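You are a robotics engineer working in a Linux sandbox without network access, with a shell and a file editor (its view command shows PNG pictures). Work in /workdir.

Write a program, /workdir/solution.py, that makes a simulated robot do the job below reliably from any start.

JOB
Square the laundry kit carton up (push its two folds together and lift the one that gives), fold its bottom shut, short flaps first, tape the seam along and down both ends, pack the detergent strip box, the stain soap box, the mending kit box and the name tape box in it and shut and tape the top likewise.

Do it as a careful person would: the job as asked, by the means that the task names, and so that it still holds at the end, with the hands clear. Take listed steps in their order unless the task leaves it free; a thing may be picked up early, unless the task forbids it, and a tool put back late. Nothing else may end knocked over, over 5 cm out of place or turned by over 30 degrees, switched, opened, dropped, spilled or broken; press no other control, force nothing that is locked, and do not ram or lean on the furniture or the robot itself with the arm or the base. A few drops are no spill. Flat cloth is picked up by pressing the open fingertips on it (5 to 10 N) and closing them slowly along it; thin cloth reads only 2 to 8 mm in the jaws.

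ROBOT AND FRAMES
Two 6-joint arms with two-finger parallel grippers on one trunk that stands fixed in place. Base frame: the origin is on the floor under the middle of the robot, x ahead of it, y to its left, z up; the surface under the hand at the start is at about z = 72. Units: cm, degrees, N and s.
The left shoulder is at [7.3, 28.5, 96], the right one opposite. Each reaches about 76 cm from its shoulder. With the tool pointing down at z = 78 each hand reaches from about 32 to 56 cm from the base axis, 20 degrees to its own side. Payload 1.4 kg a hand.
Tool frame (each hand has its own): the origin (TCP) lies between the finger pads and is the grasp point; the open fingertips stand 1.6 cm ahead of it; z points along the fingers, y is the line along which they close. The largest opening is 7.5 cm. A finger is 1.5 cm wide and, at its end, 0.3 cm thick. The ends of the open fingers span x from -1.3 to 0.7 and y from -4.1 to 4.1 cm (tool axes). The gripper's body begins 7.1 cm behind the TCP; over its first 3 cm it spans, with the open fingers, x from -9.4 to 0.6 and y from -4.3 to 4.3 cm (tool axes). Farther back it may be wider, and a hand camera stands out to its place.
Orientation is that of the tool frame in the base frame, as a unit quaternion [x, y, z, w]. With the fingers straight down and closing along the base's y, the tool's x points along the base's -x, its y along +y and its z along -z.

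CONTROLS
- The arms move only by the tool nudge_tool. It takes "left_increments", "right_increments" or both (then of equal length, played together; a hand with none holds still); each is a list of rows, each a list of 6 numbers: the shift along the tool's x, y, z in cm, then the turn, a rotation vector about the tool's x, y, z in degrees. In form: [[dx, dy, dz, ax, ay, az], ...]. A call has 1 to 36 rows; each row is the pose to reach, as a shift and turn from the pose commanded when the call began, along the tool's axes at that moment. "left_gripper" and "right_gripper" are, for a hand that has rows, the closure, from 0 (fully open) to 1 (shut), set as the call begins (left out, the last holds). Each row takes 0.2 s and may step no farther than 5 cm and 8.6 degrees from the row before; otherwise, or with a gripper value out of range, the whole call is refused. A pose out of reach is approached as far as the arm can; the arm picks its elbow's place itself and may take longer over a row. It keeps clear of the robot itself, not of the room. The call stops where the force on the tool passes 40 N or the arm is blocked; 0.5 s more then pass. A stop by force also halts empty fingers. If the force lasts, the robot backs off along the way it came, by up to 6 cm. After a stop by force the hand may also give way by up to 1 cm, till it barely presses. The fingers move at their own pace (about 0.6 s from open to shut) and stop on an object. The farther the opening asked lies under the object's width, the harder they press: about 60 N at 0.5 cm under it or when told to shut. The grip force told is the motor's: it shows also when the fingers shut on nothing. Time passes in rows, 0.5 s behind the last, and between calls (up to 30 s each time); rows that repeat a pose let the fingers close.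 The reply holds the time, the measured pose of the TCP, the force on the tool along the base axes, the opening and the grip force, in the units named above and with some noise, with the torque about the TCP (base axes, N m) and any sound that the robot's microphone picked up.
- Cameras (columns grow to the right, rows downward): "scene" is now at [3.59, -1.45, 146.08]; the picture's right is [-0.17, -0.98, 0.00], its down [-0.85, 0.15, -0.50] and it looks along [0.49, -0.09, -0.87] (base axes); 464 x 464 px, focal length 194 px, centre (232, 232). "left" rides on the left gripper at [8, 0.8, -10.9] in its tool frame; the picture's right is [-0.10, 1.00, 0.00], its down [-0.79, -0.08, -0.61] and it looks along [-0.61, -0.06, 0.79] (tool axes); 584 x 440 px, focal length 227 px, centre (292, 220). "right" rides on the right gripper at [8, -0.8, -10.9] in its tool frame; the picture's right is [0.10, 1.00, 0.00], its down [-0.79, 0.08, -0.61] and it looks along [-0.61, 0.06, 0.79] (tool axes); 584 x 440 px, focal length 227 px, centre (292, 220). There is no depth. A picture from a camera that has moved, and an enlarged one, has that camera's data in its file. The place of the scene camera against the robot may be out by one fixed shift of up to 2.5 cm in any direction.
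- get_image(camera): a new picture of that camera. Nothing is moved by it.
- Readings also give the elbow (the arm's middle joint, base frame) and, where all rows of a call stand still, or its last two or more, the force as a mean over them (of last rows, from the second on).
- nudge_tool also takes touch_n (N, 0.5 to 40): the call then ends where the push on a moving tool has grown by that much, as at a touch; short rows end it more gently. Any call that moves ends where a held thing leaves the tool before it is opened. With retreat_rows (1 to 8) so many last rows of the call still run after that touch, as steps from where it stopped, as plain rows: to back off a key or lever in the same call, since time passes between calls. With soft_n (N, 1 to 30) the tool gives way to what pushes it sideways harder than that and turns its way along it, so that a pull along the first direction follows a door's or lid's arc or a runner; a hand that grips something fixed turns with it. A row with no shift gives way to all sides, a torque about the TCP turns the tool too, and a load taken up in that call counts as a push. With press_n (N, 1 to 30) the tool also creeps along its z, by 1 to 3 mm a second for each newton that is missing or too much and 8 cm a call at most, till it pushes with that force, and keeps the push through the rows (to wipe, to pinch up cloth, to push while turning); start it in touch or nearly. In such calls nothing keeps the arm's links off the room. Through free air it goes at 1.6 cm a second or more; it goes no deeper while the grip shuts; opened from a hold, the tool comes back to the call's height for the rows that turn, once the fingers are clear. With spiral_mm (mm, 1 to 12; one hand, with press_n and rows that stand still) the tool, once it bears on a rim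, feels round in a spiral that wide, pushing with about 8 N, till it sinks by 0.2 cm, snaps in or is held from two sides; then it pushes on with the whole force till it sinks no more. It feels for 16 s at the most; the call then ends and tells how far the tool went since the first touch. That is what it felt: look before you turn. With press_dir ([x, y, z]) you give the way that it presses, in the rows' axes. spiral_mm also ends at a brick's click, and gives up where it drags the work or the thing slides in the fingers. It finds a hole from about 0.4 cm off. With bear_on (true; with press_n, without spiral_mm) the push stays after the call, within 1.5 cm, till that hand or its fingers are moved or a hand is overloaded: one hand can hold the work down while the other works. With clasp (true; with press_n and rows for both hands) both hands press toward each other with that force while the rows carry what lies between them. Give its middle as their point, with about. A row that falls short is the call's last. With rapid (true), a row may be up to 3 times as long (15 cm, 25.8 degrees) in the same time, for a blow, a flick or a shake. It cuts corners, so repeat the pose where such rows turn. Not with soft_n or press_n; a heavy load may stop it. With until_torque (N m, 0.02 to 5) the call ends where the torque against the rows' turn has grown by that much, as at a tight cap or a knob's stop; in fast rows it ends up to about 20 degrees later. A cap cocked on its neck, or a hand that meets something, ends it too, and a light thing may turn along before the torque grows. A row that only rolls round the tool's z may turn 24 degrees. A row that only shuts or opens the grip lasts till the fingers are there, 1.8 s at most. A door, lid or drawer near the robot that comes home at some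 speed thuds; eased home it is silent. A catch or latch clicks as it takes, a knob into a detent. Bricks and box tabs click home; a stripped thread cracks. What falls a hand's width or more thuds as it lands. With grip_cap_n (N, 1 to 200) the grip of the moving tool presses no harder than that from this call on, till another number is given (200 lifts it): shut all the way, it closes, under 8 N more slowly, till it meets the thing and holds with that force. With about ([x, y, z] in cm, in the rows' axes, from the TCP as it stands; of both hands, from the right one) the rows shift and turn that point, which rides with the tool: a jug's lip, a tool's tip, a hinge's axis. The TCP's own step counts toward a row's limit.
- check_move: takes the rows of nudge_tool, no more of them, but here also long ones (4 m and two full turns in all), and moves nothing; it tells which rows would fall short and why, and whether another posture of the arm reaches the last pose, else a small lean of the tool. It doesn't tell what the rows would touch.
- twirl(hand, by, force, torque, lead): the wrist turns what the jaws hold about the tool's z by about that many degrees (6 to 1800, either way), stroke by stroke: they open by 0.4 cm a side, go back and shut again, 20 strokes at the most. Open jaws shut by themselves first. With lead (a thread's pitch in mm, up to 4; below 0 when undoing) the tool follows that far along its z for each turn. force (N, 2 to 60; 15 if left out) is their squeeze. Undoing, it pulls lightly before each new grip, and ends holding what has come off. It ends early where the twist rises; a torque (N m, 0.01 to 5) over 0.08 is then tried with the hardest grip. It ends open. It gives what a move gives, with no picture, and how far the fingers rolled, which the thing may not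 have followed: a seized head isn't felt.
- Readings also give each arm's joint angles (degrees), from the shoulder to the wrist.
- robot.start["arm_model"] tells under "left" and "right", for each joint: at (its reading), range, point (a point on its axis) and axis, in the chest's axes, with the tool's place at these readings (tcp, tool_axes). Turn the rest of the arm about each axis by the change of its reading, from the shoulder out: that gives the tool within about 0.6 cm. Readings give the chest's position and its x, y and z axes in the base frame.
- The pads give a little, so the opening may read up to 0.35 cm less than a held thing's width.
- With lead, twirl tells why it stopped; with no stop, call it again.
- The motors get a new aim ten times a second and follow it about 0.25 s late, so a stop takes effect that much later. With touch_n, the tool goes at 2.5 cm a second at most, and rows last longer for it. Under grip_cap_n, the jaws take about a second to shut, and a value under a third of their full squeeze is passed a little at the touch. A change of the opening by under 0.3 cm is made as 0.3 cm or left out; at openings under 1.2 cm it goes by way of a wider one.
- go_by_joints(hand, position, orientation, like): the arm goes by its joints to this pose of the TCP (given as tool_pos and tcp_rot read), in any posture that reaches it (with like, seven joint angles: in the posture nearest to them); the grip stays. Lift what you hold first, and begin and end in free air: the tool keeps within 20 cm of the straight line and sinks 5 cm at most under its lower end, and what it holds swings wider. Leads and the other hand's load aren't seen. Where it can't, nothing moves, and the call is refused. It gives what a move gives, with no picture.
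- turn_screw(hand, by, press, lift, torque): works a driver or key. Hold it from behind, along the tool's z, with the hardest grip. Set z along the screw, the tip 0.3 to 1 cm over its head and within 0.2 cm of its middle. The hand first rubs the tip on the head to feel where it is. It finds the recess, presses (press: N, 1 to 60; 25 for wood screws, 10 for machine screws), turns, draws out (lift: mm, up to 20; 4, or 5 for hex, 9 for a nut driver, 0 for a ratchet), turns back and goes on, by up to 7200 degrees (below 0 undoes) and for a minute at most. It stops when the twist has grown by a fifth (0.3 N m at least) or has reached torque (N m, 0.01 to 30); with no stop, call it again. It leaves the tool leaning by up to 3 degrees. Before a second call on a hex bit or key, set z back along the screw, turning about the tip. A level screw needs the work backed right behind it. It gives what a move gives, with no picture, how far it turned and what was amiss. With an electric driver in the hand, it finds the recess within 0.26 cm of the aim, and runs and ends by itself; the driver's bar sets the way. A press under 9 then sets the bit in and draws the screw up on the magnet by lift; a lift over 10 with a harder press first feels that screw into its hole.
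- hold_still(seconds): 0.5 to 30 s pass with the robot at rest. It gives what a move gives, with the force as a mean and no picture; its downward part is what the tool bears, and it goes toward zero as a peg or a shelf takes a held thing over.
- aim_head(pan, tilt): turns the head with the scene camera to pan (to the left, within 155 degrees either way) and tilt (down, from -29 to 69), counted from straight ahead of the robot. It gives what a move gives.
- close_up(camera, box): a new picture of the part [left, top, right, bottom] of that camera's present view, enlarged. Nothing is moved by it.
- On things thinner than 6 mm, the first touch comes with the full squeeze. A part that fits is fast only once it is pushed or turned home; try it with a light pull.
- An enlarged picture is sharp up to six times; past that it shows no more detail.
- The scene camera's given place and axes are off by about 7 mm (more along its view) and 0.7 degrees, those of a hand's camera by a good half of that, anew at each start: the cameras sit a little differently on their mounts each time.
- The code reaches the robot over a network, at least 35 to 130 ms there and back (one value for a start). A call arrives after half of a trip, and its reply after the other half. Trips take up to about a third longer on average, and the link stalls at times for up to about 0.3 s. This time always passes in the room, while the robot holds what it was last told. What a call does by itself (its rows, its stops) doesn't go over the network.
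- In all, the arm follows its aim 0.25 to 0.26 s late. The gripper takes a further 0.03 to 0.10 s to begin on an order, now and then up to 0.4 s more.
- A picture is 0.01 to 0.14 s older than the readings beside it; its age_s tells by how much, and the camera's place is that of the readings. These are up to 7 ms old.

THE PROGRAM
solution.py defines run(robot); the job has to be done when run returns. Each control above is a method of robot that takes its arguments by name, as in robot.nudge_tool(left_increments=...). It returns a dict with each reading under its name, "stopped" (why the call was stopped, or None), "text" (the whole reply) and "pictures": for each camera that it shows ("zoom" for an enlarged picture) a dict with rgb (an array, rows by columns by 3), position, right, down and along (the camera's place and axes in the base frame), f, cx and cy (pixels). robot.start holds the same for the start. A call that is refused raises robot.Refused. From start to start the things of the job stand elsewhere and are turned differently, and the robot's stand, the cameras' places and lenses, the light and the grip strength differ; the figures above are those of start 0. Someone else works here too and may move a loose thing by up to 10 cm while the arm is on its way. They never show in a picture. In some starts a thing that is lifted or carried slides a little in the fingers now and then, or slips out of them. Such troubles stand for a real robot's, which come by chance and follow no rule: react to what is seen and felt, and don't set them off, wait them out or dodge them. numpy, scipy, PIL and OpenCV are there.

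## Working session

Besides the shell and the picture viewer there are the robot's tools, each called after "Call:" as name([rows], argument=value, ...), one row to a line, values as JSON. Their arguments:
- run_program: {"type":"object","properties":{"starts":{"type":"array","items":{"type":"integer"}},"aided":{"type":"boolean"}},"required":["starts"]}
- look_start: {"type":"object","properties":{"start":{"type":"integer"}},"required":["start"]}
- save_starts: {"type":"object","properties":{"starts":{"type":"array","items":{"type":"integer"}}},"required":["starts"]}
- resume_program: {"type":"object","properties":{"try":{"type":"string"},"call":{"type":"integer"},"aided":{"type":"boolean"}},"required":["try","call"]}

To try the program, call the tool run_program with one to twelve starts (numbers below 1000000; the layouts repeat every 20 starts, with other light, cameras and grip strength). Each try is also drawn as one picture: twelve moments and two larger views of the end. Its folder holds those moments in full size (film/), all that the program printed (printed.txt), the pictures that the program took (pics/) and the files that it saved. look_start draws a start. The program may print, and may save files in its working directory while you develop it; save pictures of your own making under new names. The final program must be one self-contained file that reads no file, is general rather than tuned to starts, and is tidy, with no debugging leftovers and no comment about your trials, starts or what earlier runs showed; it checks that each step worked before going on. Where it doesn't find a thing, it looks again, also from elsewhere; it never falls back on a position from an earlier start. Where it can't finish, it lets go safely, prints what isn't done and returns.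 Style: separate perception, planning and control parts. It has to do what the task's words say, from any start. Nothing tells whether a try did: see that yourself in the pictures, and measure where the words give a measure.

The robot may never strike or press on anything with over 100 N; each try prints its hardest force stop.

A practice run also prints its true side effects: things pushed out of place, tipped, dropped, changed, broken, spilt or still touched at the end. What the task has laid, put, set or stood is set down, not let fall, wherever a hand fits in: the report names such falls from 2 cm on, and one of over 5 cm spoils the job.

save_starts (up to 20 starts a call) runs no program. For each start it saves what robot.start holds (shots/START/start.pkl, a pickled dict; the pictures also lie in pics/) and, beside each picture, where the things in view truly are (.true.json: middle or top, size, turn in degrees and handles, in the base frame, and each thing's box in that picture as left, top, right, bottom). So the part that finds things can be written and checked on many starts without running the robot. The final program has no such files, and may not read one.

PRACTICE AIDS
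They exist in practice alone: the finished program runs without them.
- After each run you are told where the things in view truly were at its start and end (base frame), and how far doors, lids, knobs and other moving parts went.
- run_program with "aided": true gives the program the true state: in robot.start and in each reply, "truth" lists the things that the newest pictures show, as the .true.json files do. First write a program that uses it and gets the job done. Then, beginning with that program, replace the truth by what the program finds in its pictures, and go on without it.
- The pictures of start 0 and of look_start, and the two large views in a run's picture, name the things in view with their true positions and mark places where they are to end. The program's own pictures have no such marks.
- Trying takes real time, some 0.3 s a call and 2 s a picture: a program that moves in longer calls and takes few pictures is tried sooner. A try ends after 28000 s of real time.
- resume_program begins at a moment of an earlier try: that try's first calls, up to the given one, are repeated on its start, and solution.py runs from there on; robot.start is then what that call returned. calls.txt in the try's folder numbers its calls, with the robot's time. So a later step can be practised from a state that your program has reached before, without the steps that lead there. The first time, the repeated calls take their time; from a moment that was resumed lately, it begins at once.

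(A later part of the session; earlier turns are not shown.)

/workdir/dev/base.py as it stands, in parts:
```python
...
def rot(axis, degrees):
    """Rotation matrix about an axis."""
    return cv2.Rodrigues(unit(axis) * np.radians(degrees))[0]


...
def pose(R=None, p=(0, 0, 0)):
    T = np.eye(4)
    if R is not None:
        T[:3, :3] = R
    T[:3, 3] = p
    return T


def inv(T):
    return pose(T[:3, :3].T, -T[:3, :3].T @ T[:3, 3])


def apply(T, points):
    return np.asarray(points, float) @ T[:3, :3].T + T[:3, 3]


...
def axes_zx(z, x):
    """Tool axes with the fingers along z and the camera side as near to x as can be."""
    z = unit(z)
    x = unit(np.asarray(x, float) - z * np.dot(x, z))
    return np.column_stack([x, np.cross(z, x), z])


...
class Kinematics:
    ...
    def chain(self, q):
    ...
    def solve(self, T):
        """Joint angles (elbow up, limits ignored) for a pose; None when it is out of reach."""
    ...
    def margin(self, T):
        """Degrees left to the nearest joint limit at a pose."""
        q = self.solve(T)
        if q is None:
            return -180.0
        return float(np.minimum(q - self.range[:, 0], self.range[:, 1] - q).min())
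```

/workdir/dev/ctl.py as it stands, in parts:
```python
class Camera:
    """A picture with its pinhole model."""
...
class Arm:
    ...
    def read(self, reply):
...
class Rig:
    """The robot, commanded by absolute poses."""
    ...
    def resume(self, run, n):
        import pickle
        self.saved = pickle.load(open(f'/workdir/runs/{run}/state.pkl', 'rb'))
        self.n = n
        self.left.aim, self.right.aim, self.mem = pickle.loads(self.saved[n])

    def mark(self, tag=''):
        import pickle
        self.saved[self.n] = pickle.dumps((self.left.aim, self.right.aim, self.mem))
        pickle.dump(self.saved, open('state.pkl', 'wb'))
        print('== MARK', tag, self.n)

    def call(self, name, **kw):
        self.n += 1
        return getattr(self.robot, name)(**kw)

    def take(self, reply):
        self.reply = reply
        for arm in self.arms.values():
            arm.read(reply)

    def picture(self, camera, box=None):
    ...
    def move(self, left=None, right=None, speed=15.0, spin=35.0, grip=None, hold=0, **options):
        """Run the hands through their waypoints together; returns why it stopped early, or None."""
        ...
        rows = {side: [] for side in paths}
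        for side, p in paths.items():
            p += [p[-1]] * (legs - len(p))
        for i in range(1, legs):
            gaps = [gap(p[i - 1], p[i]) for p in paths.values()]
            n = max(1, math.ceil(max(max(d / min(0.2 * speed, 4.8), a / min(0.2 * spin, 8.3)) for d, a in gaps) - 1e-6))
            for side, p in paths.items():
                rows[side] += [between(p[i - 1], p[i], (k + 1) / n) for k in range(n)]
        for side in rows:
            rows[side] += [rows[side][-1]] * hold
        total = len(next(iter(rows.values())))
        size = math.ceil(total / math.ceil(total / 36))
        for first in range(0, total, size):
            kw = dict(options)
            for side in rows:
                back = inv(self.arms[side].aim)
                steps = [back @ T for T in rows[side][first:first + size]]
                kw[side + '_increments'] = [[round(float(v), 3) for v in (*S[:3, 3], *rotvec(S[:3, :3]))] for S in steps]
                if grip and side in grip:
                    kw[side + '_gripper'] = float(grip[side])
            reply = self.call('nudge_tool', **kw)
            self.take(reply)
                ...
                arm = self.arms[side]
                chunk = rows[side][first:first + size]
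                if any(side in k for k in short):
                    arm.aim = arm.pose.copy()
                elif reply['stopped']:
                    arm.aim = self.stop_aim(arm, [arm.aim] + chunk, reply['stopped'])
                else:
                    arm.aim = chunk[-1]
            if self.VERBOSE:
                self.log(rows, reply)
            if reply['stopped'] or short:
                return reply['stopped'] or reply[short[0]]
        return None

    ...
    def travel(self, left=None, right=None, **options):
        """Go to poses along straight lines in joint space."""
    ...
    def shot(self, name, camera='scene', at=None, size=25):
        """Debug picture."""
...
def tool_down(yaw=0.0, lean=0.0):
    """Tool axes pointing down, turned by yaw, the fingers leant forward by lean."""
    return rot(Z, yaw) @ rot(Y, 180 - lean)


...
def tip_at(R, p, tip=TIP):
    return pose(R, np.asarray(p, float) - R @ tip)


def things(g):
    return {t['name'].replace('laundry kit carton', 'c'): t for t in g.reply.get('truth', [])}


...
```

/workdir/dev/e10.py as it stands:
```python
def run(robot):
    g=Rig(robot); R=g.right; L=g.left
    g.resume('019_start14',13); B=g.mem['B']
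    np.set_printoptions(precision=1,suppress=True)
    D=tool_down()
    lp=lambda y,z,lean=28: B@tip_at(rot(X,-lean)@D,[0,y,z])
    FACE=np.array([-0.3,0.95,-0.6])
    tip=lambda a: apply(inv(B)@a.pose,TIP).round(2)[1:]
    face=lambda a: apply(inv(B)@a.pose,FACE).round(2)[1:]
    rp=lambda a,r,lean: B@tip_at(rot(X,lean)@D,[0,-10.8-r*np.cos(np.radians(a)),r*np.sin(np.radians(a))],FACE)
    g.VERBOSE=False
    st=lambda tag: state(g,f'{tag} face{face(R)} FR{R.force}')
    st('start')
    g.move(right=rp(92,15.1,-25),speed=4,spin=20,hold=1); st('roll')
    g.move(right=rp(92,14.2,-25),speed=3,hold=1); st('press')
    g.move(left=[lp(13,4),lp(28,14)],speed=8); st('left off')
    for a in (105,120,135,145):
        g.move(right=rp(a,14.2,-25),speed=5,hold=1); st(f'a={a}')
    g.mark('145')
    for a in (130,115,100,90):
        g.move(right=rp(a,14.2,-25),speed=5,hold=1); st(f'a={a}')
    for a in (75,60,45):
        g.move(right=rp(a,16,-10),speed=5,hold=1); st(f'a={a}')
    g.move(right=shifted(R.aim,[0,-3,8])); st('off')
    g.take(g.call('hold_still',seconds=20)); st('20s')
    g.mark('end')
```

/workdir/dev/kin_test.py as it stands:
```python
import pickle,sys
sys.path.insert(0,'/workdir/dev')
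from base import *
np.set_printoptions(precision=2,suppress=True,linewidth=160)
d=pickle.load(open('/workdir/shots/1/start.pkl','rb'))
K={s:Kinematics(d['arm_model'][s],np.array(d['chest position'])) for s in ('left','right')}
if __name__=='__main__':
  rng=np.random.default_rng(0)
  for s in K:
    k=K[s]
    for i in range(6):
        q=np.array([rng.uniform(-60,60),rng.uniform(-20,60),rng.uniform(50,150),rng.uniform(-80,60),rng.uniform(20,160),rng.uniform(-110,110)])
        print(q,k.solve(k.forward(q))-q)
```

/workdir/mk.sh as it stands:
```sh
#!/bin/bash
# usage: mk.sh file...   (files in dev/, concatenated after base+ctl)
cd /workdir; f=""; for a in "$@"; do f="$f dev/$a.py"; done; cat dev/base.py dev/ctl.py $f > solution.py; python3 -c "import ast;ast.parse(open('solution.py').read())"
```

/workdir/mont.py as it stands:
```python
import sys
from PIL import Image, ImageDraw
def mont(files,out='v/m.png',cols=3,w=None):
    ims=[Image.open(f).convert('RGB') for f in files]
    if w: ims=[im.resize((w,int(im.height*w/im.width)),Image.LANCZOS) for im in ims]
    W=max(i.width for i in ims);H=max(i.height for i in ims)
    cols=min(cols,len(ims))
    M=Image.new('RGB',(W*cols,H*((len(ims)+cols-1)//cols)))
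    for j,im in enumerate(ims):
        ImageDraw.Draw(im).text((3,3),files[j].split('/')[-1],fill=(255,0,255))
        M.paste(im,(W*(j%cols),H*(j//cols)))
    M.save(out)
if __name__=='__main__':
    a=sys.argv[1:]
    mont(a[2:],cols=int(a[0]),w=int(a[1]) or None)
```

Call:
resume_program(try="019_start14", call=13, aided=true)

```text
start 14: the program ran to its end; ended at 69 s after 16 calls; force stops 0; side effects: none; picture: runs/020_start14/film.png
truly, at the start (base frame, cm): laundry kit carton middle [40.0, 3.5, 73.1], turned -90.0 degrees; detergent strip box middle [60.0, 23.8, 74.1], turned 161.0 degrees; laundry kit carton inside top [35.5, 3.5, 80.7], turned -90.0 degrees; stain soap box middle [31.5, 37.8, 74.4], turned -4.0 degrees; mending kit box middle [46.0, 35.6, 74.0], turned 179.0 degrees; name tape box middle [28.5, 28.0, 74.1], turned -93.0 degrees; laundry kit carton back bottom flap middle [31.1, -11.5, 74.0], turned to 0.0 degrees (shut 90.0, open 0.0); laundry kit carton front bottom flap middle [31.1, 3.5, 73.1], turned to 0.0 degrees (shut 90.0, open 0.0); laundry kit carton left bottom flap middle [31.5, 7.0, 73.7], turned to 0.0 degrees (shut 90.0, open 0.0); laundry kit carton back wall middle [40.0, -11.5, 74.0], turned to 178.0 degrees (shut 90.0, open 0.0); black work board middle [41.0, -5.0, 72.4], turned -90.0 degrees; laundry kit carton left wall middle [40.0, 7.0, 73.7], turned to 2.0 degrees (shut 90.0, open 0.0); laundry kit carton back top flap middle [48.9, -11.5, 74.0], turned to 0.0 degrees (shut 90.0, open 0.0); laundry kit carton front top flap middle [48.9, 3.5, 73.1], turned to 0.0 degrees (shut 90.0, open 0.0); laundry kit carton left top flap middle [48.5, 7.0, 73.7], turned to 0.0 degrees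 (shut 90.0, open 0.0); red tape gun middle [41.4, -38.0, 75.8], turned 0.0 degrees
truly, at the end (base frame, cm): laundry kit carton middle [39.7, 11.3, 73.1], turned -94.0 degrees; detergent strip box middle [60.0, 23.8, 74.1], turned 161.0 degrees; laundry kit carton inside top [35.2, 11.6, 80.7], turned -94.0 degrees; stain soap box middle [31.5, 37.8, 74.4], turned -4.0 degrees; mending kit box middle [46.0, 35.6, 74.0], turned 179.0 degrees; name tape box middle [28.5, 28.0, 74.1], turned -93.0 degrees; laundry kit carton left wall middle [40.0, 16.7, 78.3], turned to 40.6 degrees (shut 90.0, open 0.0); laundry kit carton left bottom flap middle [31.5, 17.2, 78.3], turned to 0.0 degrees (shut 90.0, open 0.0); laundry kit carton left top flap middle [48.5, 16.1, 78.2], turned to 1.1 degrees (shut 90.0, open 0.0); laundry kit carton right wall middle [38.6, -5.5, 78.0], turned to 40.6 degrees (shut 90.0, open 0.0); laundry kit carton right bottom flap middle [30.1, -5.0, 78.0], turned to -0.0 degrees (shut 90.0, open 0.0); red tape gun middle [41.4, -38.0, 75.8], turned 0.0 degrees; laundry kit carton right top flap middle [47.1, -6.0, 78.0], turned to -0.0 degrees (shut 90.0, open 0.0); laundry kit carton back wall middle [38.9, -0.1, 83.2], turned to 139.4 degrees (shut 90.0, open 0.0); laundry kit carton back bottom flap middle [30.1, 0.5, 83.2], turned to 0.0 degrees (shut 90.0, open 0.0); black work board middle [41.0, -5.0, 72.4], turned -90.0 degrees
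truly, parts that move: laundry kit carton back bottom flap turns from 90 (shut) to 0 (open) degrees: 0 at the start, 0 to 0 on the way, 0 at the end; laundry kit carton front bottom flap turns from 90 (shut) to 0 (open) degrees: 0 at the start, 0 to 0.2 on the way, 0.2 at the end; laundry kit carton left bottom flap turns from 90 (shut) to 0 (open) degrees: 0 at the start, 0 to 0 on the way, 0 at the end; laundry kit carton back wall turns from 90 (shut) to 0 (open) degrees: 178 at the start, 89 to 178 on the way, 139.4 at the end; laundry kit carton left wall turns from 90 (shut) to 0 (open) degrees: 2 at the start, 2 to 91 on the way, 40.6 at the end; laundry kit carton back top flap turns from 90 (shut) to 0 (open) degrees: 0 at the start, 0 to 0 on the way, 0 at the end; laundry kit carton front top flap turns from 90 (shut) to 0 (open) degrees: 0 at the start, 0 to 2 on the way, 1 at the end; laundry kit carton left top flap turns from 90 (shut) to 0 (open) degrees: 0 at the start, 0 to 5 on the way, 1.1 at the end
>> start face[-9.7 15.4] FR[-1.1 -3.2  0.4] C[40.0, 3.7, 73.2] yaw-90.0 tilt1 Lt=1 Lw=90
>> roll face[-9.8 14.8] FR[-0.5 -3.   4.8] C[40.4, 3.7, 73.2] yaw-88.0 tilt1 Lt=5 Lw=91
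>> press face[-10.3  14.4] FR[-3.6 -5.   3.4] C[40.4, 3.7, 73.2] yaw-88.0 tilt0 Lt=3 Lw=91
>> left off face[-10.1  14.4] FR[-2.6 -3.4  2.7] C[40.4, 3.9, 73.1] yaw-88.0 tilt0 Lt=1 Lw=90
>> a=105 face[-10.   14.2] FR[-1.5 -3.3  1.9] C[40.2, 8.6, 73.1] yaw-89.0 tilt0 Lt=1 Lw=69
>> a=120 face[-9.8 14.3] FR[-5.5 -6.1  6.4] C[40.2, 8.6, 73.1] yaw-89.0 tilt0 Lt=1 Lw=70
>> a=135 face[-9.5 14.2] FR[ -9.2 -10.7  18. ] C[40.2, 8.6, 73.2] yaw-89.0 tilt2 Ft=2 Lt=1 Lw=70
>> a=145 face[-9.3 14.1] FR[-11.5 -15.   26.6] C[40.2, 8.7, 73.2] yaw-89.0 tilt2 Ft=2 Lt=1 Lw=71
== MARK 145 20
>> a=130 face[-9.2 14. ] FR[-11.1 -14.3  27.9] C[40.2, 8.7, 73.2] yaw-88.0 tilt2 Ft=2 Lt=1 Lw=72
>> a=115 face[-9.2 14. ] FR[-10.  -14.3  30.6] C[40.2, 8.7, 73.2] yaw-88.0 tilt2 Ft=2 Lt=1 Lw=72
>> a=100 face[-9.5 13.8] FR[ -4.8 -11.   24. ] C[40.3, 8.8, 73.1] yaw-89.0 tilt1 Ft=2 Lt=1 Lw=71
>> a=90 face[-9.8 13.7] FR[ -7.3 -12.9  22.5] C[40.4, 8.9, 73.1] yaw-89.0 tilt1 Ft=2 Lt=1 Lw=69
>> a=75 face[-14.2  14.3] FR[ 0.3 -1.2 -0.1] C[39.7, 11.3, 73.1] yaw-94.0 tilt0 Ft=1 Lt=1 Lw=41
>> a=60 face[-17.6  12.6] FR[1.7 0.6 0.3] C[39.7, 11.3, 73.1] yaw-94.0 tilt0 Ft=1 Lt=1 Lw=41
>> a=45 face[-20.9   9.8] FR[ 1.2  1.3 -0.1] C[39.7, 11.3, 73.1] yaw-94.0 tilt0 Ft=1 Lt=1 Lw=41
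>> off face[-24.4  17.6] FR[ 1.6  0.9 -0.6] C[39.7, 11.3, 73.1] yaw-94.0 tilt0 Ft=1 Lt=1 Lw=41
>> 20s face[-24.4  17.6] FR[ 0.4  0.1 -0.1] C[39.7, 11.3, 73.1] yaw-94.0 tilt0 Ft=1 Lt=1 Lw=41
== MARK end 29
```

```bash
cd /workdir && python3 - <<'E'
s=open('dev/ctl.py').read()
s=s.replace("""        total = len(next(iter(rows.values())))
""","""        for side in rows:
            worst = min(rows[side], key=self.arms[side].kin.margin)
            if self.arms[side].kin.margin(worst) < 2:
                print('!! limit', side, self.arms[side].kin.solve(worst))
        total = len(next(iter(rows.values())))
""")
s=s.replace("if self.VERBOSE:","if self.VERBOSE or short or (reply['stopped'] and 'touch_n' not in options):")
open('dev/ctl.py','w').write(s)
s=open('dev/e10.py').read()
s=s.replace("rp=lambda a,r,lean: B@tip_at(rot(X,lean)@D,","rp=lambda a,r,lean: B@tip_at(rot(X,lean)@tool_down(0,28),")
s=s.replace("    st('start')","    st('start'); print(R.kin.solve(B@tip_at(rot(X,-25)@D,[0,-7,14],FACE)))")
open('dev/e10.py','w').write(s)
E
./mk.sh x e10
```

```text
(no output)
```

Call:
resume_program(try="019_start14", call=13, aided=true)

```text
start 14: the program ran to its end; ended at 75 s after 16 calls; force stops 0; side effects: none; picture: runs/021_start14/film.png
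truly, at the start (base frame, cm): laundry kit carton middle [40.0, 3.5, 73.1], turned -90.0 degrees; detergent strip box middle [60.0, 23.8, 74.1], turned 161.0 degrees; laundry kit carton inside top [35.5, 3.5, 80.7], turned -90.0 degrees; stain soap box middle [31.5, 37.8, 74.4], turned -4.0 degrees; mending kit box middle [46.0, 35.6, 74.0], turned 179.0 degrees; name tape box middle [28.5, 28.0, 74.1], turned -93.0 degrees; laundry kit carton back bottom flap middle [31.1, -11.5, 74.0], turned to 0.0 degrees (shut 90.0, open 0.0); laundry kit carton front bottom flap middle [31.1, 3.5, 73.1], turned to 0.0 degrees (shut 90.0, open 0.0); laundry kit carton left bottom flap middle [31.5, 7.0, 73.7], turned to 0.0 degrees (shut 90.0, open 0.0); laundry kit carton back wall middle [40.0, -11.5, 74.0], turned to 178.0 degrees (shut 90.0, open 0.0); black work board middle [41.0, -5.0, 72.4], turned -90.0 degrees; laundry kit carton left wall middle [40.0, 7.0, 73.7], turned to 2.0 degrees (shut 90.0, open 0.0); laundry kit carton back top flap middle [48.9, -11.5, 74.0], turned to 0.0 degrees (shut 90.0, open 0.0); laundry kit carton front top flap middle [48.9, 3.5, 73.1], turned to 0.0 degrees (shut 90.0, open 0.0); laundry kit carton left top flap middle [48.5, 7.0, 73.7], turned to 0.0 degrees (shut 90.0, open 0.0); red tape gun middle [41.4, -38.0, 75.8], turned 0.0 degrees
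truly, at the end (base frame, cm): laundry kit carton middle [40.2, 4.5, 73.1], turned -89.0 degrees; detergent strip box middle [60.0, 23.8, 74.1], turned 161.0 degrees; mending kit box middle [46.0, 35.6, 74.0], turned 179.0 degrees; name tape box middle [28.5, 28.0, 74.1], turned -93.0 degrees; laundry kit carton right wall middle [40.3, -7.7, 80.7], turned to 81.7 degrees (shut 90.0, open 0.0); laundry kit carton left wall middle [40.1, 14.6, 80.7], turned to 81.7 degrees (shut 90.0, open 0.0); laundry kit carton right bottom flap middle [31.8, -7.8, 80.6], turned to -0.0 degrees (shut 90.0, open 0.0); laundry kit carton left bottom flap middle [31.6, 14.5, 80.7], turned to 0.0 degrees (shut 90.0, open 0.0); laundry kit carton left top flap middle [48.6, 14.6, 80.7], turned to 1.3 degrees (shut 90.0, open 0.0); laundry kit carton right top flap middle [48.8, -7.6, 80.6], turned to -0.0 degrees (shut 90.0, open 0.0); red tape gun middle [41.4, -38.0, 75.8], turned 0.0 degrees; laundry kit carton back wall middle [40.2, 2.4, 88.3], turned to 98.3 degrees (shut 90.0, open 0.0); black work board middle [41.0, -5.0, 72.4], turned -90.0 degrees; laundry kit carton back bottom flap middle [31.3, 2.3, 88.3], turned to 0.0 degrees (shut 90.0, open 0.0); laundry kit carton back top flap middle [49.1, 2.5, 88.3], turned to 0.0 degrees (shut 90.0, open 0.0); laundry kit carton front bottom flap middle [31.3, 4.4, 73.1], turned to 0.5 degrees (shut 90.0, open 0.0)
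truly, parts that move: laundry kit carton back bottom flap turns from 90 (shut) to 0 (open) degrees: 0 at the start, 0 to 0 on the way, 0 at the end; laundry kit carton front bottom flap turns from 90 (shut) to 0 (open) degrees: 0 at the start, 0 to 0.5 on the way, 0.5 at the end; laundry kit carton left bottom flap turns from 90 (shut) to 0 (open) degrees: 0 at the start, 0 to 0 on the way, 0 at the end; laundry kit carton back wall turns from 90 (shut) to 0 (open) degrees: 178 at the start, 45 to 178 on the way, 98.3 at the end; laundry kit carton left wall turns from 90 (shut) to 0 (open) degrees: 2 at the start, 2 to 135 on the way, 81.7 at the end; laundry kit carton back top flap turns from 90 (shut) to 0 (open) degrees: 0 at the start, 0 to 0 on the way, 0 at the end; laundry kit carton front top flap turns from 90 (shut) to 0 (open) degrees: 0 at the start, 0 to 0 on the way, 0 at the end; laundry kit carton left top flap turns from 90 (shut) to 0 (open) degrees: 0 at the start, 0 to 1.3 on the way, 1.3 at the end
>> start face[-9.7 15.4] FR[-1.1 -3.2  0.4] C[40.0, 3.7, 73.2] yaw-90.0 tilt1 Lt=1 Lw=90
None
>> roll face[-11.2  15.3] FR[ 0.1 -1.   4.5] C[40.1, 3.7, 73.2] yaw-89.0 tilt1 Lt=1 Lw=85
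>> press face[-12.  15.] FR[-0.9 -2.5 10.7] C[40.1, 3.7, 73.2] yaw-89.0 tilt1 Lt=1 Lw=82
>> left off face[-12.  15.] FR[ 0.  -0.9 10.3] C[40.1, 3.8, 73.1] yaw-89.0 tilt0 Lt=1 Lw=81
>> a=105 face[-9.7 15. ] FR[-2.6 -2.3 16.4] C[40.1, 3.8, 73.1] yaw-89.0 tilt0 Lt=1 Lw=90
>> a=120 face[-4.3 12.2] FR[-1.2 -2.   1.6] C[40.2, 4.3, 73.1] yaw-89.0 tilt0 Lt=1 Lw=117
>> a=135 face[-1. 10.] FR[-1.1 -2.1  1.6] C[40.2, 4.4, 73.1] yaw-89.0 tilt0 Lt=1 Lw=132
>> a=145 face[-0.6  9.2] FR[-1.6 -4.2 15.1] C[40.2, 4.4, 73.1] yaw-89.0 tilt0 Lt=1 Lw=135
== MARK 145 20
>> a=130 face[-1.9 10.5] FR[0.3 0.4 0. ] C[40.2, 4.5, 73.1] yaw-89.0 tilt0 Lt=1 Lw=130
>> a=115 face[-5.  12.5] FR[0.9 1.  2.7] C[40.2, 4.5, 73.1] yaw-89.0 tilt0 Lt=1 Lw=115
>> a=100 face[-8.4 13.6] FR[1.1 1.5 0.6] C[40.2, 4.5, 73.1] yaw-89.0 tilt0 Lt=1 Lw=101
>> a=90 face[-11.1  13.9] FR[0.9 1.  0.8] C[40.2, 4.5, 73.1] yaw-89.0 tilt0 Lt=1 Lw=91
>> a=75 face[-15.2  15.2] FR[1.4 0.6 0.9] C[40.2, 4.5, 73.1] yaw-89.0 tilt0 Lt=1 Lw=82
>> a=60 face[-18.9  13.7] FR[1.1 0.5 0. ] C[40.2, 4.5, 73.1] yaw-89.0 tilt0 Lt=1 Lw=82
>> a=45 face[-22.4  11.3] FR[ 1.1  1.  -0.6] C[40.2, 4.5, 73.1] yaw-89.0 tilt0 Lt=1 Lw=82
>> off face[-25.4  19.1] FR[-0.7 -0.3  0.1] C[40.2, 4.5, 73.1] yaw-89.0 tilt0 Lt=1 Lw=82
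>> 20s face[-25.4  19.3] FR[-0.7  0.  -0.1] C[40.2, 4.5, 73.1] yaw-89.0 tilt0 Lt=1 Lw=82
== MARK end 29
```

```bash
cd /workdir && python3 - <<'E'
import sys
sys.path.insert(0,'dev')
from kin_test import *
k=K['right']
T,p,a=k.chain(k.STRAIGHT); print(T);print(p);print(a); print(k.base,k.shoulder,k.upper,k.fore,np.degrees(k.fore_rise),k.wrist,k.wrist_in_tool)
E
python3 mont.py 3 520 runs/005_start4/f_x.png runs/005_start4/f_y.png runs/021_start14/film/05*.png
```

```text
[[ -0.     0.     1.    56.51]
 [  0.     1.    -0.   -30.01]
 [ -1.     0.    -0.   123.99]
 [  0.     0.     0.     1.  ]]
[[  5.98 -30.01  91.91]
 [  7.99 -30.01  96.  ]
 [  7.98 -30.01 122.4 ]
 [ 32.48 -30.01 128.39]
 [ 39.88 -30.   132.34]
 [ 43.41 -30.01 128.39]]
[[ 0.  0.  1.]
 [-0.  1.  0.]
 [-0.  1. -0.]
 [-0.  1. -0.]
 [ 0.  0. -1.]
 [ 1. -0. -0.]]
[  5.98 -30.01  91.91] [ 2.01  0.   96.  ] 26.39602621608033 25.228874330813895 13.754916271484666 7.396955671050151 [ -4.41   0.   -16.63]
```

View /workdir/v/m.png

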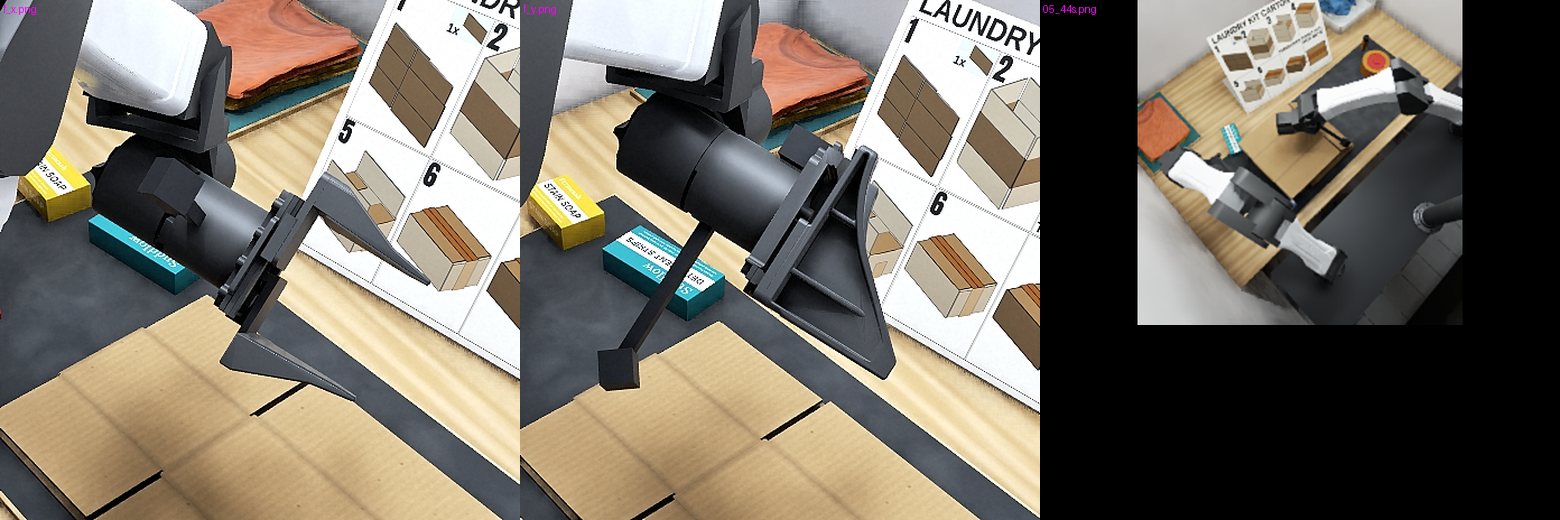

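```bash
cd /workdir && cat > dev/plan.py <<'E'


BOARD_Z = 72.9
HAND = np.array([[-1.8, 2.2, -8.8, 2.3], [-1.8, -2.2, -8.8, 2.3], [-7.0, 2.2, -8.8, 2.3], [-7.0, -2.2, -8.8, 2.3],
                 [-4.4, 0, -12.5, 3.2], [-4.4, 0, -17.0, 3.6], [1.5, 0, -12.5, 1.2], [5.0, 0, -12.5, 1.2],
                 [9.0, 0, -12.3, 2.1]])
FINGER = np.array([[-0.3, 0.2, 1.1, 0.5], [-0.5, 0.5, -1.2, 1.0], [-2.6, 0.7, -2.8, 1.0], [-0.6, 0.9, -4.2, 1.3],
                   [-5.0, 1.0, -5.0, 1.3], [-8.3, 1.2, -7.0, 1.5], [-0.6, 1.2, -6.8, 1.4]])


def hand_balls(opening):
    finger = FINGER + [0, opening / 2, 0, 0]
    return np.vstack([finger, finger * [1, -1, 1, 1], HAND])


def placed(T, balls):
    return np.column_stack([apply(T, balls[:, :3]), balls[:, 3]])


def arm_balls(kin, q):
    """Balls round the wrist, the forearm and the upper arm's outer half."""
    yaw = math.radians(q[0] - kin.STRAIGHT[0]) * kin.signs[0]
    a = math.radians(q[1])
    b = a + math.radians(q[2] - 90)
    c = b + math.radians(q[3])
    ahead = lambda t: np.array([math.cos(t), -math.sin(t)])
    up = lambda t: np.array([math.sin(t), math.cos(t)])
    shoulder = kin.shoulder[[0, 2]]
    elbow = shoulder + kin.upper * up(a)
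    root = elbow + kin.fore * math.sin(kin.fore_rise) * up(b)
    wrist = root + kin.fore * math.cos(kin.fore_rise) * ahead(b)
    flat = np.array([wrist + kin.wrist * ahead(c) + 5.5 * up(c), wrist + 2 * ahead(c) + 2 * up(c), wrist] +
                    [wrist + (root - wrist) * s for s in (0.25, 0.5, 0.75, 1.0)] + [elbow, (elbow + shoulder) / 2])
    return np.column_stack([kin.base[0] + flat[:, 0] * math.cos(yaw), kin.base[1] + flat[:, 0] * math.sin(yaw), flat[:, 1],
                            [3.6, 3.8, 4.0, 3.6, 3.6, 3.8, 4.5, 5.0, 4.0]])


class Block:
    """An obstacle: a box with a pose and half sizes."""

    def __init__(self, T, half):
        self.T, self.back, self.half = T, inv(T), np.asarray(half, float)

    def distance(self, balls):
        d = np.abs(apply(self.back, balls[:, :3])) - self.half
        return float((np.linalg.norm(np.maximum(d, 0), axis=1) + np.minimum(d.max(1), 0) - balls[:, 3]).min())


PLATFORM = Block(pose(p=[3.25, 0, 86.9]), [11.75, 41.5, 2.4])
MAST = Block(pose(p=[0, 0, 120]), [4, 4, 31])


def apart(a, b):
    return float((np.linalg.norm(a[:, None, :3] - b[None, :, :3], axis=2) - a[:, None, 3] - b[None, :, 3]).min())


def body(kin, T, opening=0.0, load=None):
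    """An arm's balls at a tool pose and its ease there: 1 for every 5 degrees to the nearest joint limit."""
    q = kin.solve(T)
    if q is None:
        return None, -30.0
    ease = min(np.minimum(q - kin.range[:, 0], kin.range[:, 1] - q).min(), (q[2] - 20) / 1.5) / 5
    parts = [placed(T, hand_balls(opening)), arm_balls(kin, q)] + ([] if load is None else [placed(T, load)])
    return np.vstack(parts), ease


def room_left(kin, T, opening=0.0, blocks=(), load=None):
    """The least of the joints' ease and the distances (cm) to the robot's body, the board and other obstacles."""
    balls, ease = body(kin, T, opening, load)
    if balls is None:
        return ease
    bulk = balls[2 * len(FINGER):2 * len(FINGER) + len(HAND) + 9]
    return min(ease, PLATFORM.distance(balls) - 1, (bulk[:, 2] - bulk[:, 3]).min() - BOARD_Z, *(b.distance(balls) for b in blocks), 99)
E
cat > dev/s_flip.py <<'E'
import sys; sys.path.insert(0,'/workdir/dev')
from kin_test import *
exec(open('/workdir/dev/plan.py').read())
import itertools
def clasp(side,s,pitch):
    inward=Y*(-1 if side=='left' else 1)
    p=rot(Y,pitch)@X
    z=inward*np.sin(np.radians(s))+p*np.cos(np.radians(s))
    R=axes_zx(z,inward)
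    return pose(R,-inward*11.3-R@[0.7,0,1.6])
for cx,cy,yaw in [(33,0,0),(37,0,0),(40,3,0),(44,0,0),(37,-6,0),(37,-12,0),(42,-12,0),(34,-19,0),(34,-19,-20),(38,-12,-20),(40,-12,20)]:
    out=[]
    for s,p0 in itertools.product(range(25,86,10),range(-10,50,8)):
        m=[]
        for side in ('left','right'):
          mm=99
          for a,z in ((0,7.85),(0,12),(30,15.8),(60,15.8),(90,15),(90,12.75)):
            C=pose(rot(Z,yaw)@rot(Y,a),[cx,cy,72.9+z])
            mm=min(mm,room_left(K[side],C@clasp(side,s,p0),7.5))
          m.append(round(mm,1))
        out.append((min(m),s,p0,m))
    out.sort(reverse=True); print((cx,cy,yaw),[(o[1],o[2],float(o[0])) for o in out[:6]])
E
python3 dev/s_flip.py
```

```text
(33, 0, 0) [(55, 46, 2.8), (65, 46, 2.2), (65, 38, 2.2), (45, 46, 1.6), (55, 38, 1.5), (75, 30, 1.2)]
(37, 0, 0) [(55, 38, 3.2), (65, 46, 2.2), (65, 38, 2.2), (65, 30, 2.1), (45, 38, 2.1), (55, 46, 1.5)]
(40, 3, 0) [(65, 30, 2.2), (65, 38, 1.8), (55, 30, 1.7), (75, 30, 1.3), (45, 30, 1.2), (55, 38, 1.1)]
(44, 0, 0) [(55, 30, 2.6), (65, 22, 2.5), (65, 30, 2.4), (75, 14, 2.1), (65, 38, 1.8), (55, 22, 1.8)]
(37, -6, 0) [(55, 38, 1.1), (45, 38, 0.6), (65, 38, 0.5), (65, 46, 0.2), (65, 30, 0.1), (35, 38, -0.1)]
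(37, -12, 0) [(35, 30, -0.9), (45, 38, -1.0), (45, 30, -1.0), (25, 30, -1.0), (35, 38, -1.2), (35, 22, -1.5)]
(42, -12, 0) [(45, 22, -0.1), (35, 22, -0.1), (25, 22, -0.3), (55, 30, -1.0), (45, 30, -1.0), (55, 22, -1.1)]
(34, -19, 0) [(35, 22, -3.3), (25, 46, -3.3), (25, 38, -3.3), (35, 46, -3.4), (35, 30, -3.4), (25, 30, -3.4)]
(34, -19, -20) [(65, 46, 0.4), (75, 46, -0.9), (65, 38, -1.0), (75, 38, -1.1), (55, 38, -1.1), (75, 30, -1.3)]
(38, -12, -20) [(75, 30, 0.7), (75, 22, 0.5), (85, 30, 0.1), (85, 22, -0.0), (85, 14, -0.1), (65, 30, -0.1)]
(40, -12, 20) [(25, 14, -6.3), (25, 6, -6.3), (25, 22, -6.4), (35, 6, -6.6), (35, 22, -6.7), (35, 14, -6.7)]
```

```bash
cd /workdir && cat >> dev/x.py <<'E'


def true_carton(g):
    T = things(g)
    loc = {'front': [0, 0, -7.67], 'back': [0, 0, 7.67], 'left': [0, 11.15, 0], 'right': [0, -11.15, 0]}
    a, b = [], []
    for n, t in T.items():
        w = n.split()
        if n == 'c':
            a.append(loc['front']); b.append(t['centre'])
        elif w[0] == 'c' and w[-1] == 'wall':
            a.append(loc[w[1]]); b.append(t['centre'])
        elif w[0] == 'c' and w[-1] == 'flap':
            h = (5.05 if w[1] in ('front', 'back') else 4.65) * (1 if w[2] == 'top' else -1)
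            a.append(np.add(loc[w[1]], [h, 0, 0])); b.append(t['pivot'])
    a, b = np.array(a, float), np.array(b, float)
    R = Rotation.align_vectors(b - b.mean(0), a - a.mean(0))[0].as_matrix()
    return pose(R, b.mean(0) - R @ a.mean(0))


def show(g, tag=''):
    C = true_carton(g)
    s = f'>> {tag} C{C[:3, 3].round(1)} ex{C[:3, 0].round(2)} ey{C[:3, 1].round(2)}'
    for n, t in sorted(things(g).items()):
        w = n.split()
        if 'now' in t and (n in ('c left wall', 'c right wall') or (w[-1] == 'flap' and abs(t['now']) > 1.5)):
            s += f" {w[1][0].upper()}{w[2][0]}={t['now']:.0f}"
    print(s, 'FL', g.left.force, 'FR', g.right.force)


def clasp(side, s, pitch, squeeze=0.0):
    inward = Y * (-1 if side == 'left' else 1)
    z = inward * np.sin(np.radians(s)) + rot(Y, pitch) @ X * np.cos(np.radians(s))
    R = axes_zx(z, inward)
    return pose(R, -inward * (11.3 - squeeze) - R @ [0.7, 0, 1.6])


np.set_printoptions(precision=2, suppress=True)
E
cat > dev/e11.py <<'E'

def run(robot):
    g=Rig(robot); R=g.right; L=g.left
    g.resume('021_start14',29); g.VERBOSE=False
    show(g,'start')
    C=true_carton(g); yaw=math.degrees(math.atan2(-C[0,1],C[1,1]))
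    c=C[:2,3]
    at=lambda a,z: pose(rot(Z,yaw)@rot(Y,a),[*c,72.9+z])
    def hands(Cs,sq,s=60,p0=30): return {side:[C@clasp(side,s,p0,sq) for C in Cs] for side in ('left','right')}
    h=hands([at(0,12)],-4); g.travel(left=h['left'][0],right=h['right'][0],grip={'left':0,'right':0})
    g.move(**hands([at(0,7.85)],-2),speed=8)
    g.move(**hands([at(0,7.85)],2),speed=3,hold=1); show(g,'squeeze')
    g.move(**hands([at(0,12)],2),speed=5,hold=1); show(g,'lift')
    g.move(**hands([at(30,16),at(60,16)],2),speed=8,spin=25); show(g,'60')
    g.move(**hands([at(90,15)],2),speed=8,spin=25,hold=1); show(g,'90')
    g.mark('air')
    g.move(**hands([at(90,12.7)],2),speed=3,hold=1); show(g,'down')
    g.mark('down')
    g.move(**hands([at(90,12.7)],-3),speed=3,hold=1); show(g,'free')
    g.take(g.call('hold_still',seconds=5)); show(g,'5s')
    g.mark('free')
    g.shot('s1',at=[40,3,85],size=55)
E
./mk.sh plan x e11
```

```text
(no output)
```

Call:
resume_program(try="021_start14", call=29, aided=true)

```text
start 14: the program crashed; ended at 100 s after 9 calls; force stops 1, the hardest at 49 N; side effects: lk carton right is still touched; picture: runs/022_start14/film.png
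truly, at the start (base frame, cm): laundry kit carton middle [40.0, 3.5, 73.1], turned -90.0 degrees; detergent strip box middle [60.0, 23.8, 74.1], turned 161.0 degrees; laundry kit carton inside top [35.5, 3.5, 80.7], turned -90.0 degrees; stain soap box middle [31.5, 37.8, 74.4], turned -4.0 degrees; mending kit box middle [46.0, 35.6, 74.0], turned 179.0 degrees; name tape box middle [28.5, 28.0, 74.1], turned -93.0 degrees; laundry kit carton back bottom flap middle [31.1, -11.5, 74.0], turned to 0.0 degrees (shut 90.0, open 0.0); laundry kit carton front bottom flap middle [31.1, 3.5, 73.1], turned to 0.0 degrees (shut 90.0, open 0.0); laundry kit carton left bottom flap middle [31.5, 7.0, 73.7], turned to 0.0 degrees (shut 90.0, open 0.0); laundry kit carton back wall middle [40.0, -11.5, 74.0], turned to 178.0 degrees (shut 90.0, open 0.0); black work board middle [41.0, -5.0, 72.4], turned -90.0 degrees; laundry kit carton left wall middle [40.0, 7.0, 73.7], turned to 2.0 degrees (shut 90.0, open 0.0); laundry kit carton back top flap middle [48.9, -11.5, 74.0], turned to 0.0 degrees (shut 90.0, open 0.0); laundry kit carton front top flap middle [48.9, 3.5, 73.1], turned to 0.0 degrees (shut 90.0, open 0.0); laundry kit carton left top flap middle [48.5, 7.0, 73.7], turned to 0.0 degrees (shut 90.0, open 0.0); red tape gun middle [41.4, -38.0, 75.8], turned 0.0 degrees
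truly, at the end (base frame, cm): laundry kit carton middle [40.6, 1.2, 73.1], turned -85.0 degrees; detergent strip box middle [60.1, 23.8, 74.1], turned 161.0 degrees; stain soap box middle [31.5, 37.8, 74.4], turned -4.0 degrees; mending kit box middle [46.0, 35.6, 74.0], turned 179.0 degrees; name tape box middle [28.5, 28.0, 74.1], turned -93.0 degrees; laundry kit carton right wall middle [41.6, -10.1, 80.8], turned to 88.4 degrees (shut 90.0, open 0.0); laundry kit carton left wall middle [39.6, 12.2, 80.8], turned to 88.4 degrees (shut 90.0, open 0.0); laundry kit carton right bottom flap middle [33.1, -10.8, 80.7], turned to -0.0 degrees (shut 90.0, open 0.0); laundry kit carton right top flap middle [50.1, -9.4, 80.7], turned to -0.0 degrees (shut 90.0, open 0.0); laundry kit carton left top flap middle [48.1, 12.9, 80.8], turned to 1.2 degrees (shut 90.0, open 0.0); laundry kit carton left bottom flap middle [31.2, 11.4, 80.8], turned to 0.0 degrees (shut 90.0, open 0.0); laundry kit carton back wall middle [40.6, 0.8, 88.4], turned to 91.6 degrees (shut 90.0, open 0.0); black work board middle [41.0, -5.0, 72.4], turned -90.0 degrees; laundry kit carton back bottom flap middle [31.8, 0.1, 88.4], turned to 0.0 degrees (shut 90.0, open 0.0); laundry kit carton back top flap middle [49.5, 1.6, 88.4], turned to 0.0 degrees (shut 90.0, open 0.0); laundry kit carton front bottom flap middle [31.7, 0.5, 73.1], turned to 0.4 degrees (shut 90.0, open 0.0)
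truly, parts that move: laundry kit carton back bottom flap turns from 90 (shut) to 0 (open) degrees: 0 at the start, 0 to 0 on the way, 0 at the end; laundry kit carton front bottom flap turns from 90 (shut) to 0 (open) degrees: 0 at the start, 0 to 0.5 on the way, 0.4 at the end; laundry kit carton left bottom flap turns from 90 (shut) to 0 (open) degrees: 0 at the start, 0 to 0 on the way, 0 at the end; laundry kit carton back wall turns from 90 (shut) to 0 (open) degrees: 178 at the start, 45 to 178 on the way, 91.6 at the end; laundry kit carton left wall turns from 90 (shut) to 0 (open) degrees: 2 at the start, 2 to 135 on the way, 88.4 at the end; laundry kit carton back top flap turns from 90 (shut) to 0 (open) degrees: 0 at the start, 0 to 0 on the way, 0 at the end; laundry kit carton front top flap turns from 90 (shut) to 0 (open) degrees: 0 at the start, 0 to 0 on the way, 0 at the end; laundry kit carton left top flap turns from 90 (shut) to 0 (open) degrees: 0 at the start, 0 to 1.3 on the way, 1.2 at the end
>> start C[40.2  3.4 80.6] ex[ 1.    0.01 -0.01] ey[-0.01  1.    0.05] Lw=82 Rw=82 FL [-0.4 -0.5 -0.3] FR [ 0.2 -0.1 -0.2]
#32 t=83.1 L p=[40.7, 16.1, 81.4] e=[0.0, 0.0, 0.0] r=[0.0, 0.0, 0.0] F=[-1.5, 10.4, 2.6] w=7.47 R p=[41.0, -9.4, 81.6] e=[0.0, 0.0, 0.0] r=[0.0, 0.0, 0.0] F=[-3.7, -11.1, 5.8] w=7.45 | stops so far: 1, the hardest at 49 N | STOP stopped in row 8 (right hand): the force on the tool passed its limit at 49 N (the readings are from after the stop); the commanded pose is now the measured one
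>> squeeze C[41.1  3.1 80.8] ex[1.   0.01 0.  ] ey[-0.01  1.   -0.  ] Lw=90 Rw=90 FL [-1.5 10.4  2.6] FR [ -3.7 -11.1   5.8]
>> lift C[41.7  3.6 85.4] ex[1.   0.   0.02] ey[-0.01  0.97  0.26] Lw=119 Rw=119 FL [ 1.8 10.4  3.1] FR [  0.6 -10.3  -0.8]
>> 60 C[41.3  3.1 86.3] ex[1.   0.01 0.02] ey[-0.01  0.95  0.31] Lw=126 Rw=126 FL [-1.6  1.   0.3] FR [-0.9  0.   1.8]
>> 90 C[40.4  3.2 86.1] ex[1.   0.09 0.02] ey[-0.09  0.95  0.28] Lw=127 Rw=127 FL [-1.3  0.7  0.5] FR [-1.  -1.2  0.6]
== MARK air 35
>> down C[40.1  3.5 85.7] ex[0.99 0.11 0.02] ey[-0.11  0.96  0.25] Lw=126 Rw=126 FL [-0.6  1.6  0.1] FR [-0.3 -1.6  0.6]
== MARK down 36
>> free C[40.6  1.  80.8] ex[ 1.    0.09 -0.  ] ey[-0.09  1.    0.01] Lw=88 Rw=88 FL [-1.1 -0.7  0.5] FR [-0.9  0.   0.5]
>> 5s C[40.6  1.  80.8] ex[ 1.    0.09 -0.  ] ey[-0.09  1.    0.01] Lw=88 Rw=88 FL [-0.3 -0.5  0. ] FR [-0.7 -0.4 -0.2]
== MARK free 38
Traceback (most recent call last):
  File "solution.py", line 507, in run
    g.shot('s1',at=[40,3,85],size=55)
    ~~~~~~^^^^^^^^^^^^^^^^^^^^^^^^^^^
  File "solution.py", line 305, in shot
    c0 = Camera(self.robot.start['pictures']['scene']) if not hasattr(self, 'scene0') else self.scene0
                ~~~~~~~~~~~~~~~~~~~~~~~~~~~~^^^^^^^^^
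KeyError: 'scene'
```

```bash
cd /workdir && python3 - <<'E'
s=open('dev/ctl.py').read()
s=s.replace("""            c0 = Camera(self.robot.start['pictures']['scene']) if not hasattr(self, 'scene0') else self.scene0
""","""            if not hasattr(self, 'scene0'):
                self.scene0 = self.picture('scene')
            c0 = self.scene0
""")
open('dev/ctl.py','w').write(s)
s=open('dev/e11.py').read()
a=s.index("    g.move(**hands([at(0,7.85)],-2)")
s=s[:a]+"""    g.move(**hands([at(0,7.85)],-1.5),speed=8); g.VERBOSE=True
    o=dict(clasp=True,press_n=6)
    g.move(**hands([at(0,7.85)],-1.5),hold=10,**o); show(g,'squeeze'); print(g.reply['text'][-500:])
    g.move(**hands([at(0,12)],-1.5),speed=5,hold=1,**o); show(g,'lift')
    g.move(**hands([at(30,16),at(60,16)],-1.5),speed=8,spin=25,**o); show(g,'60')
    g.move(**hands([at(90,15)],-1.5),speed=8,spin=25,hold=1,**o); show(g,'90')
    g.mark('air')
    g.move(**hands([at(90,12.7)],-1.5),speed=3,hold=1,**o); show(g,'down')
    g.mark('down')
    g.move(**hands([at(90,12.7)],-6),speed=3,hold=1); show(g,'free')
    g.take(g.call('hold_still',seconds=5)); show(g,'5s')
    g.mark('free')
    g.shot('s1',at=[40,3,85],size=55)
"""
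open('dev/e11.py','w').write(s)
E
./mk.sh plan x e11
```

```text
(no output)
```

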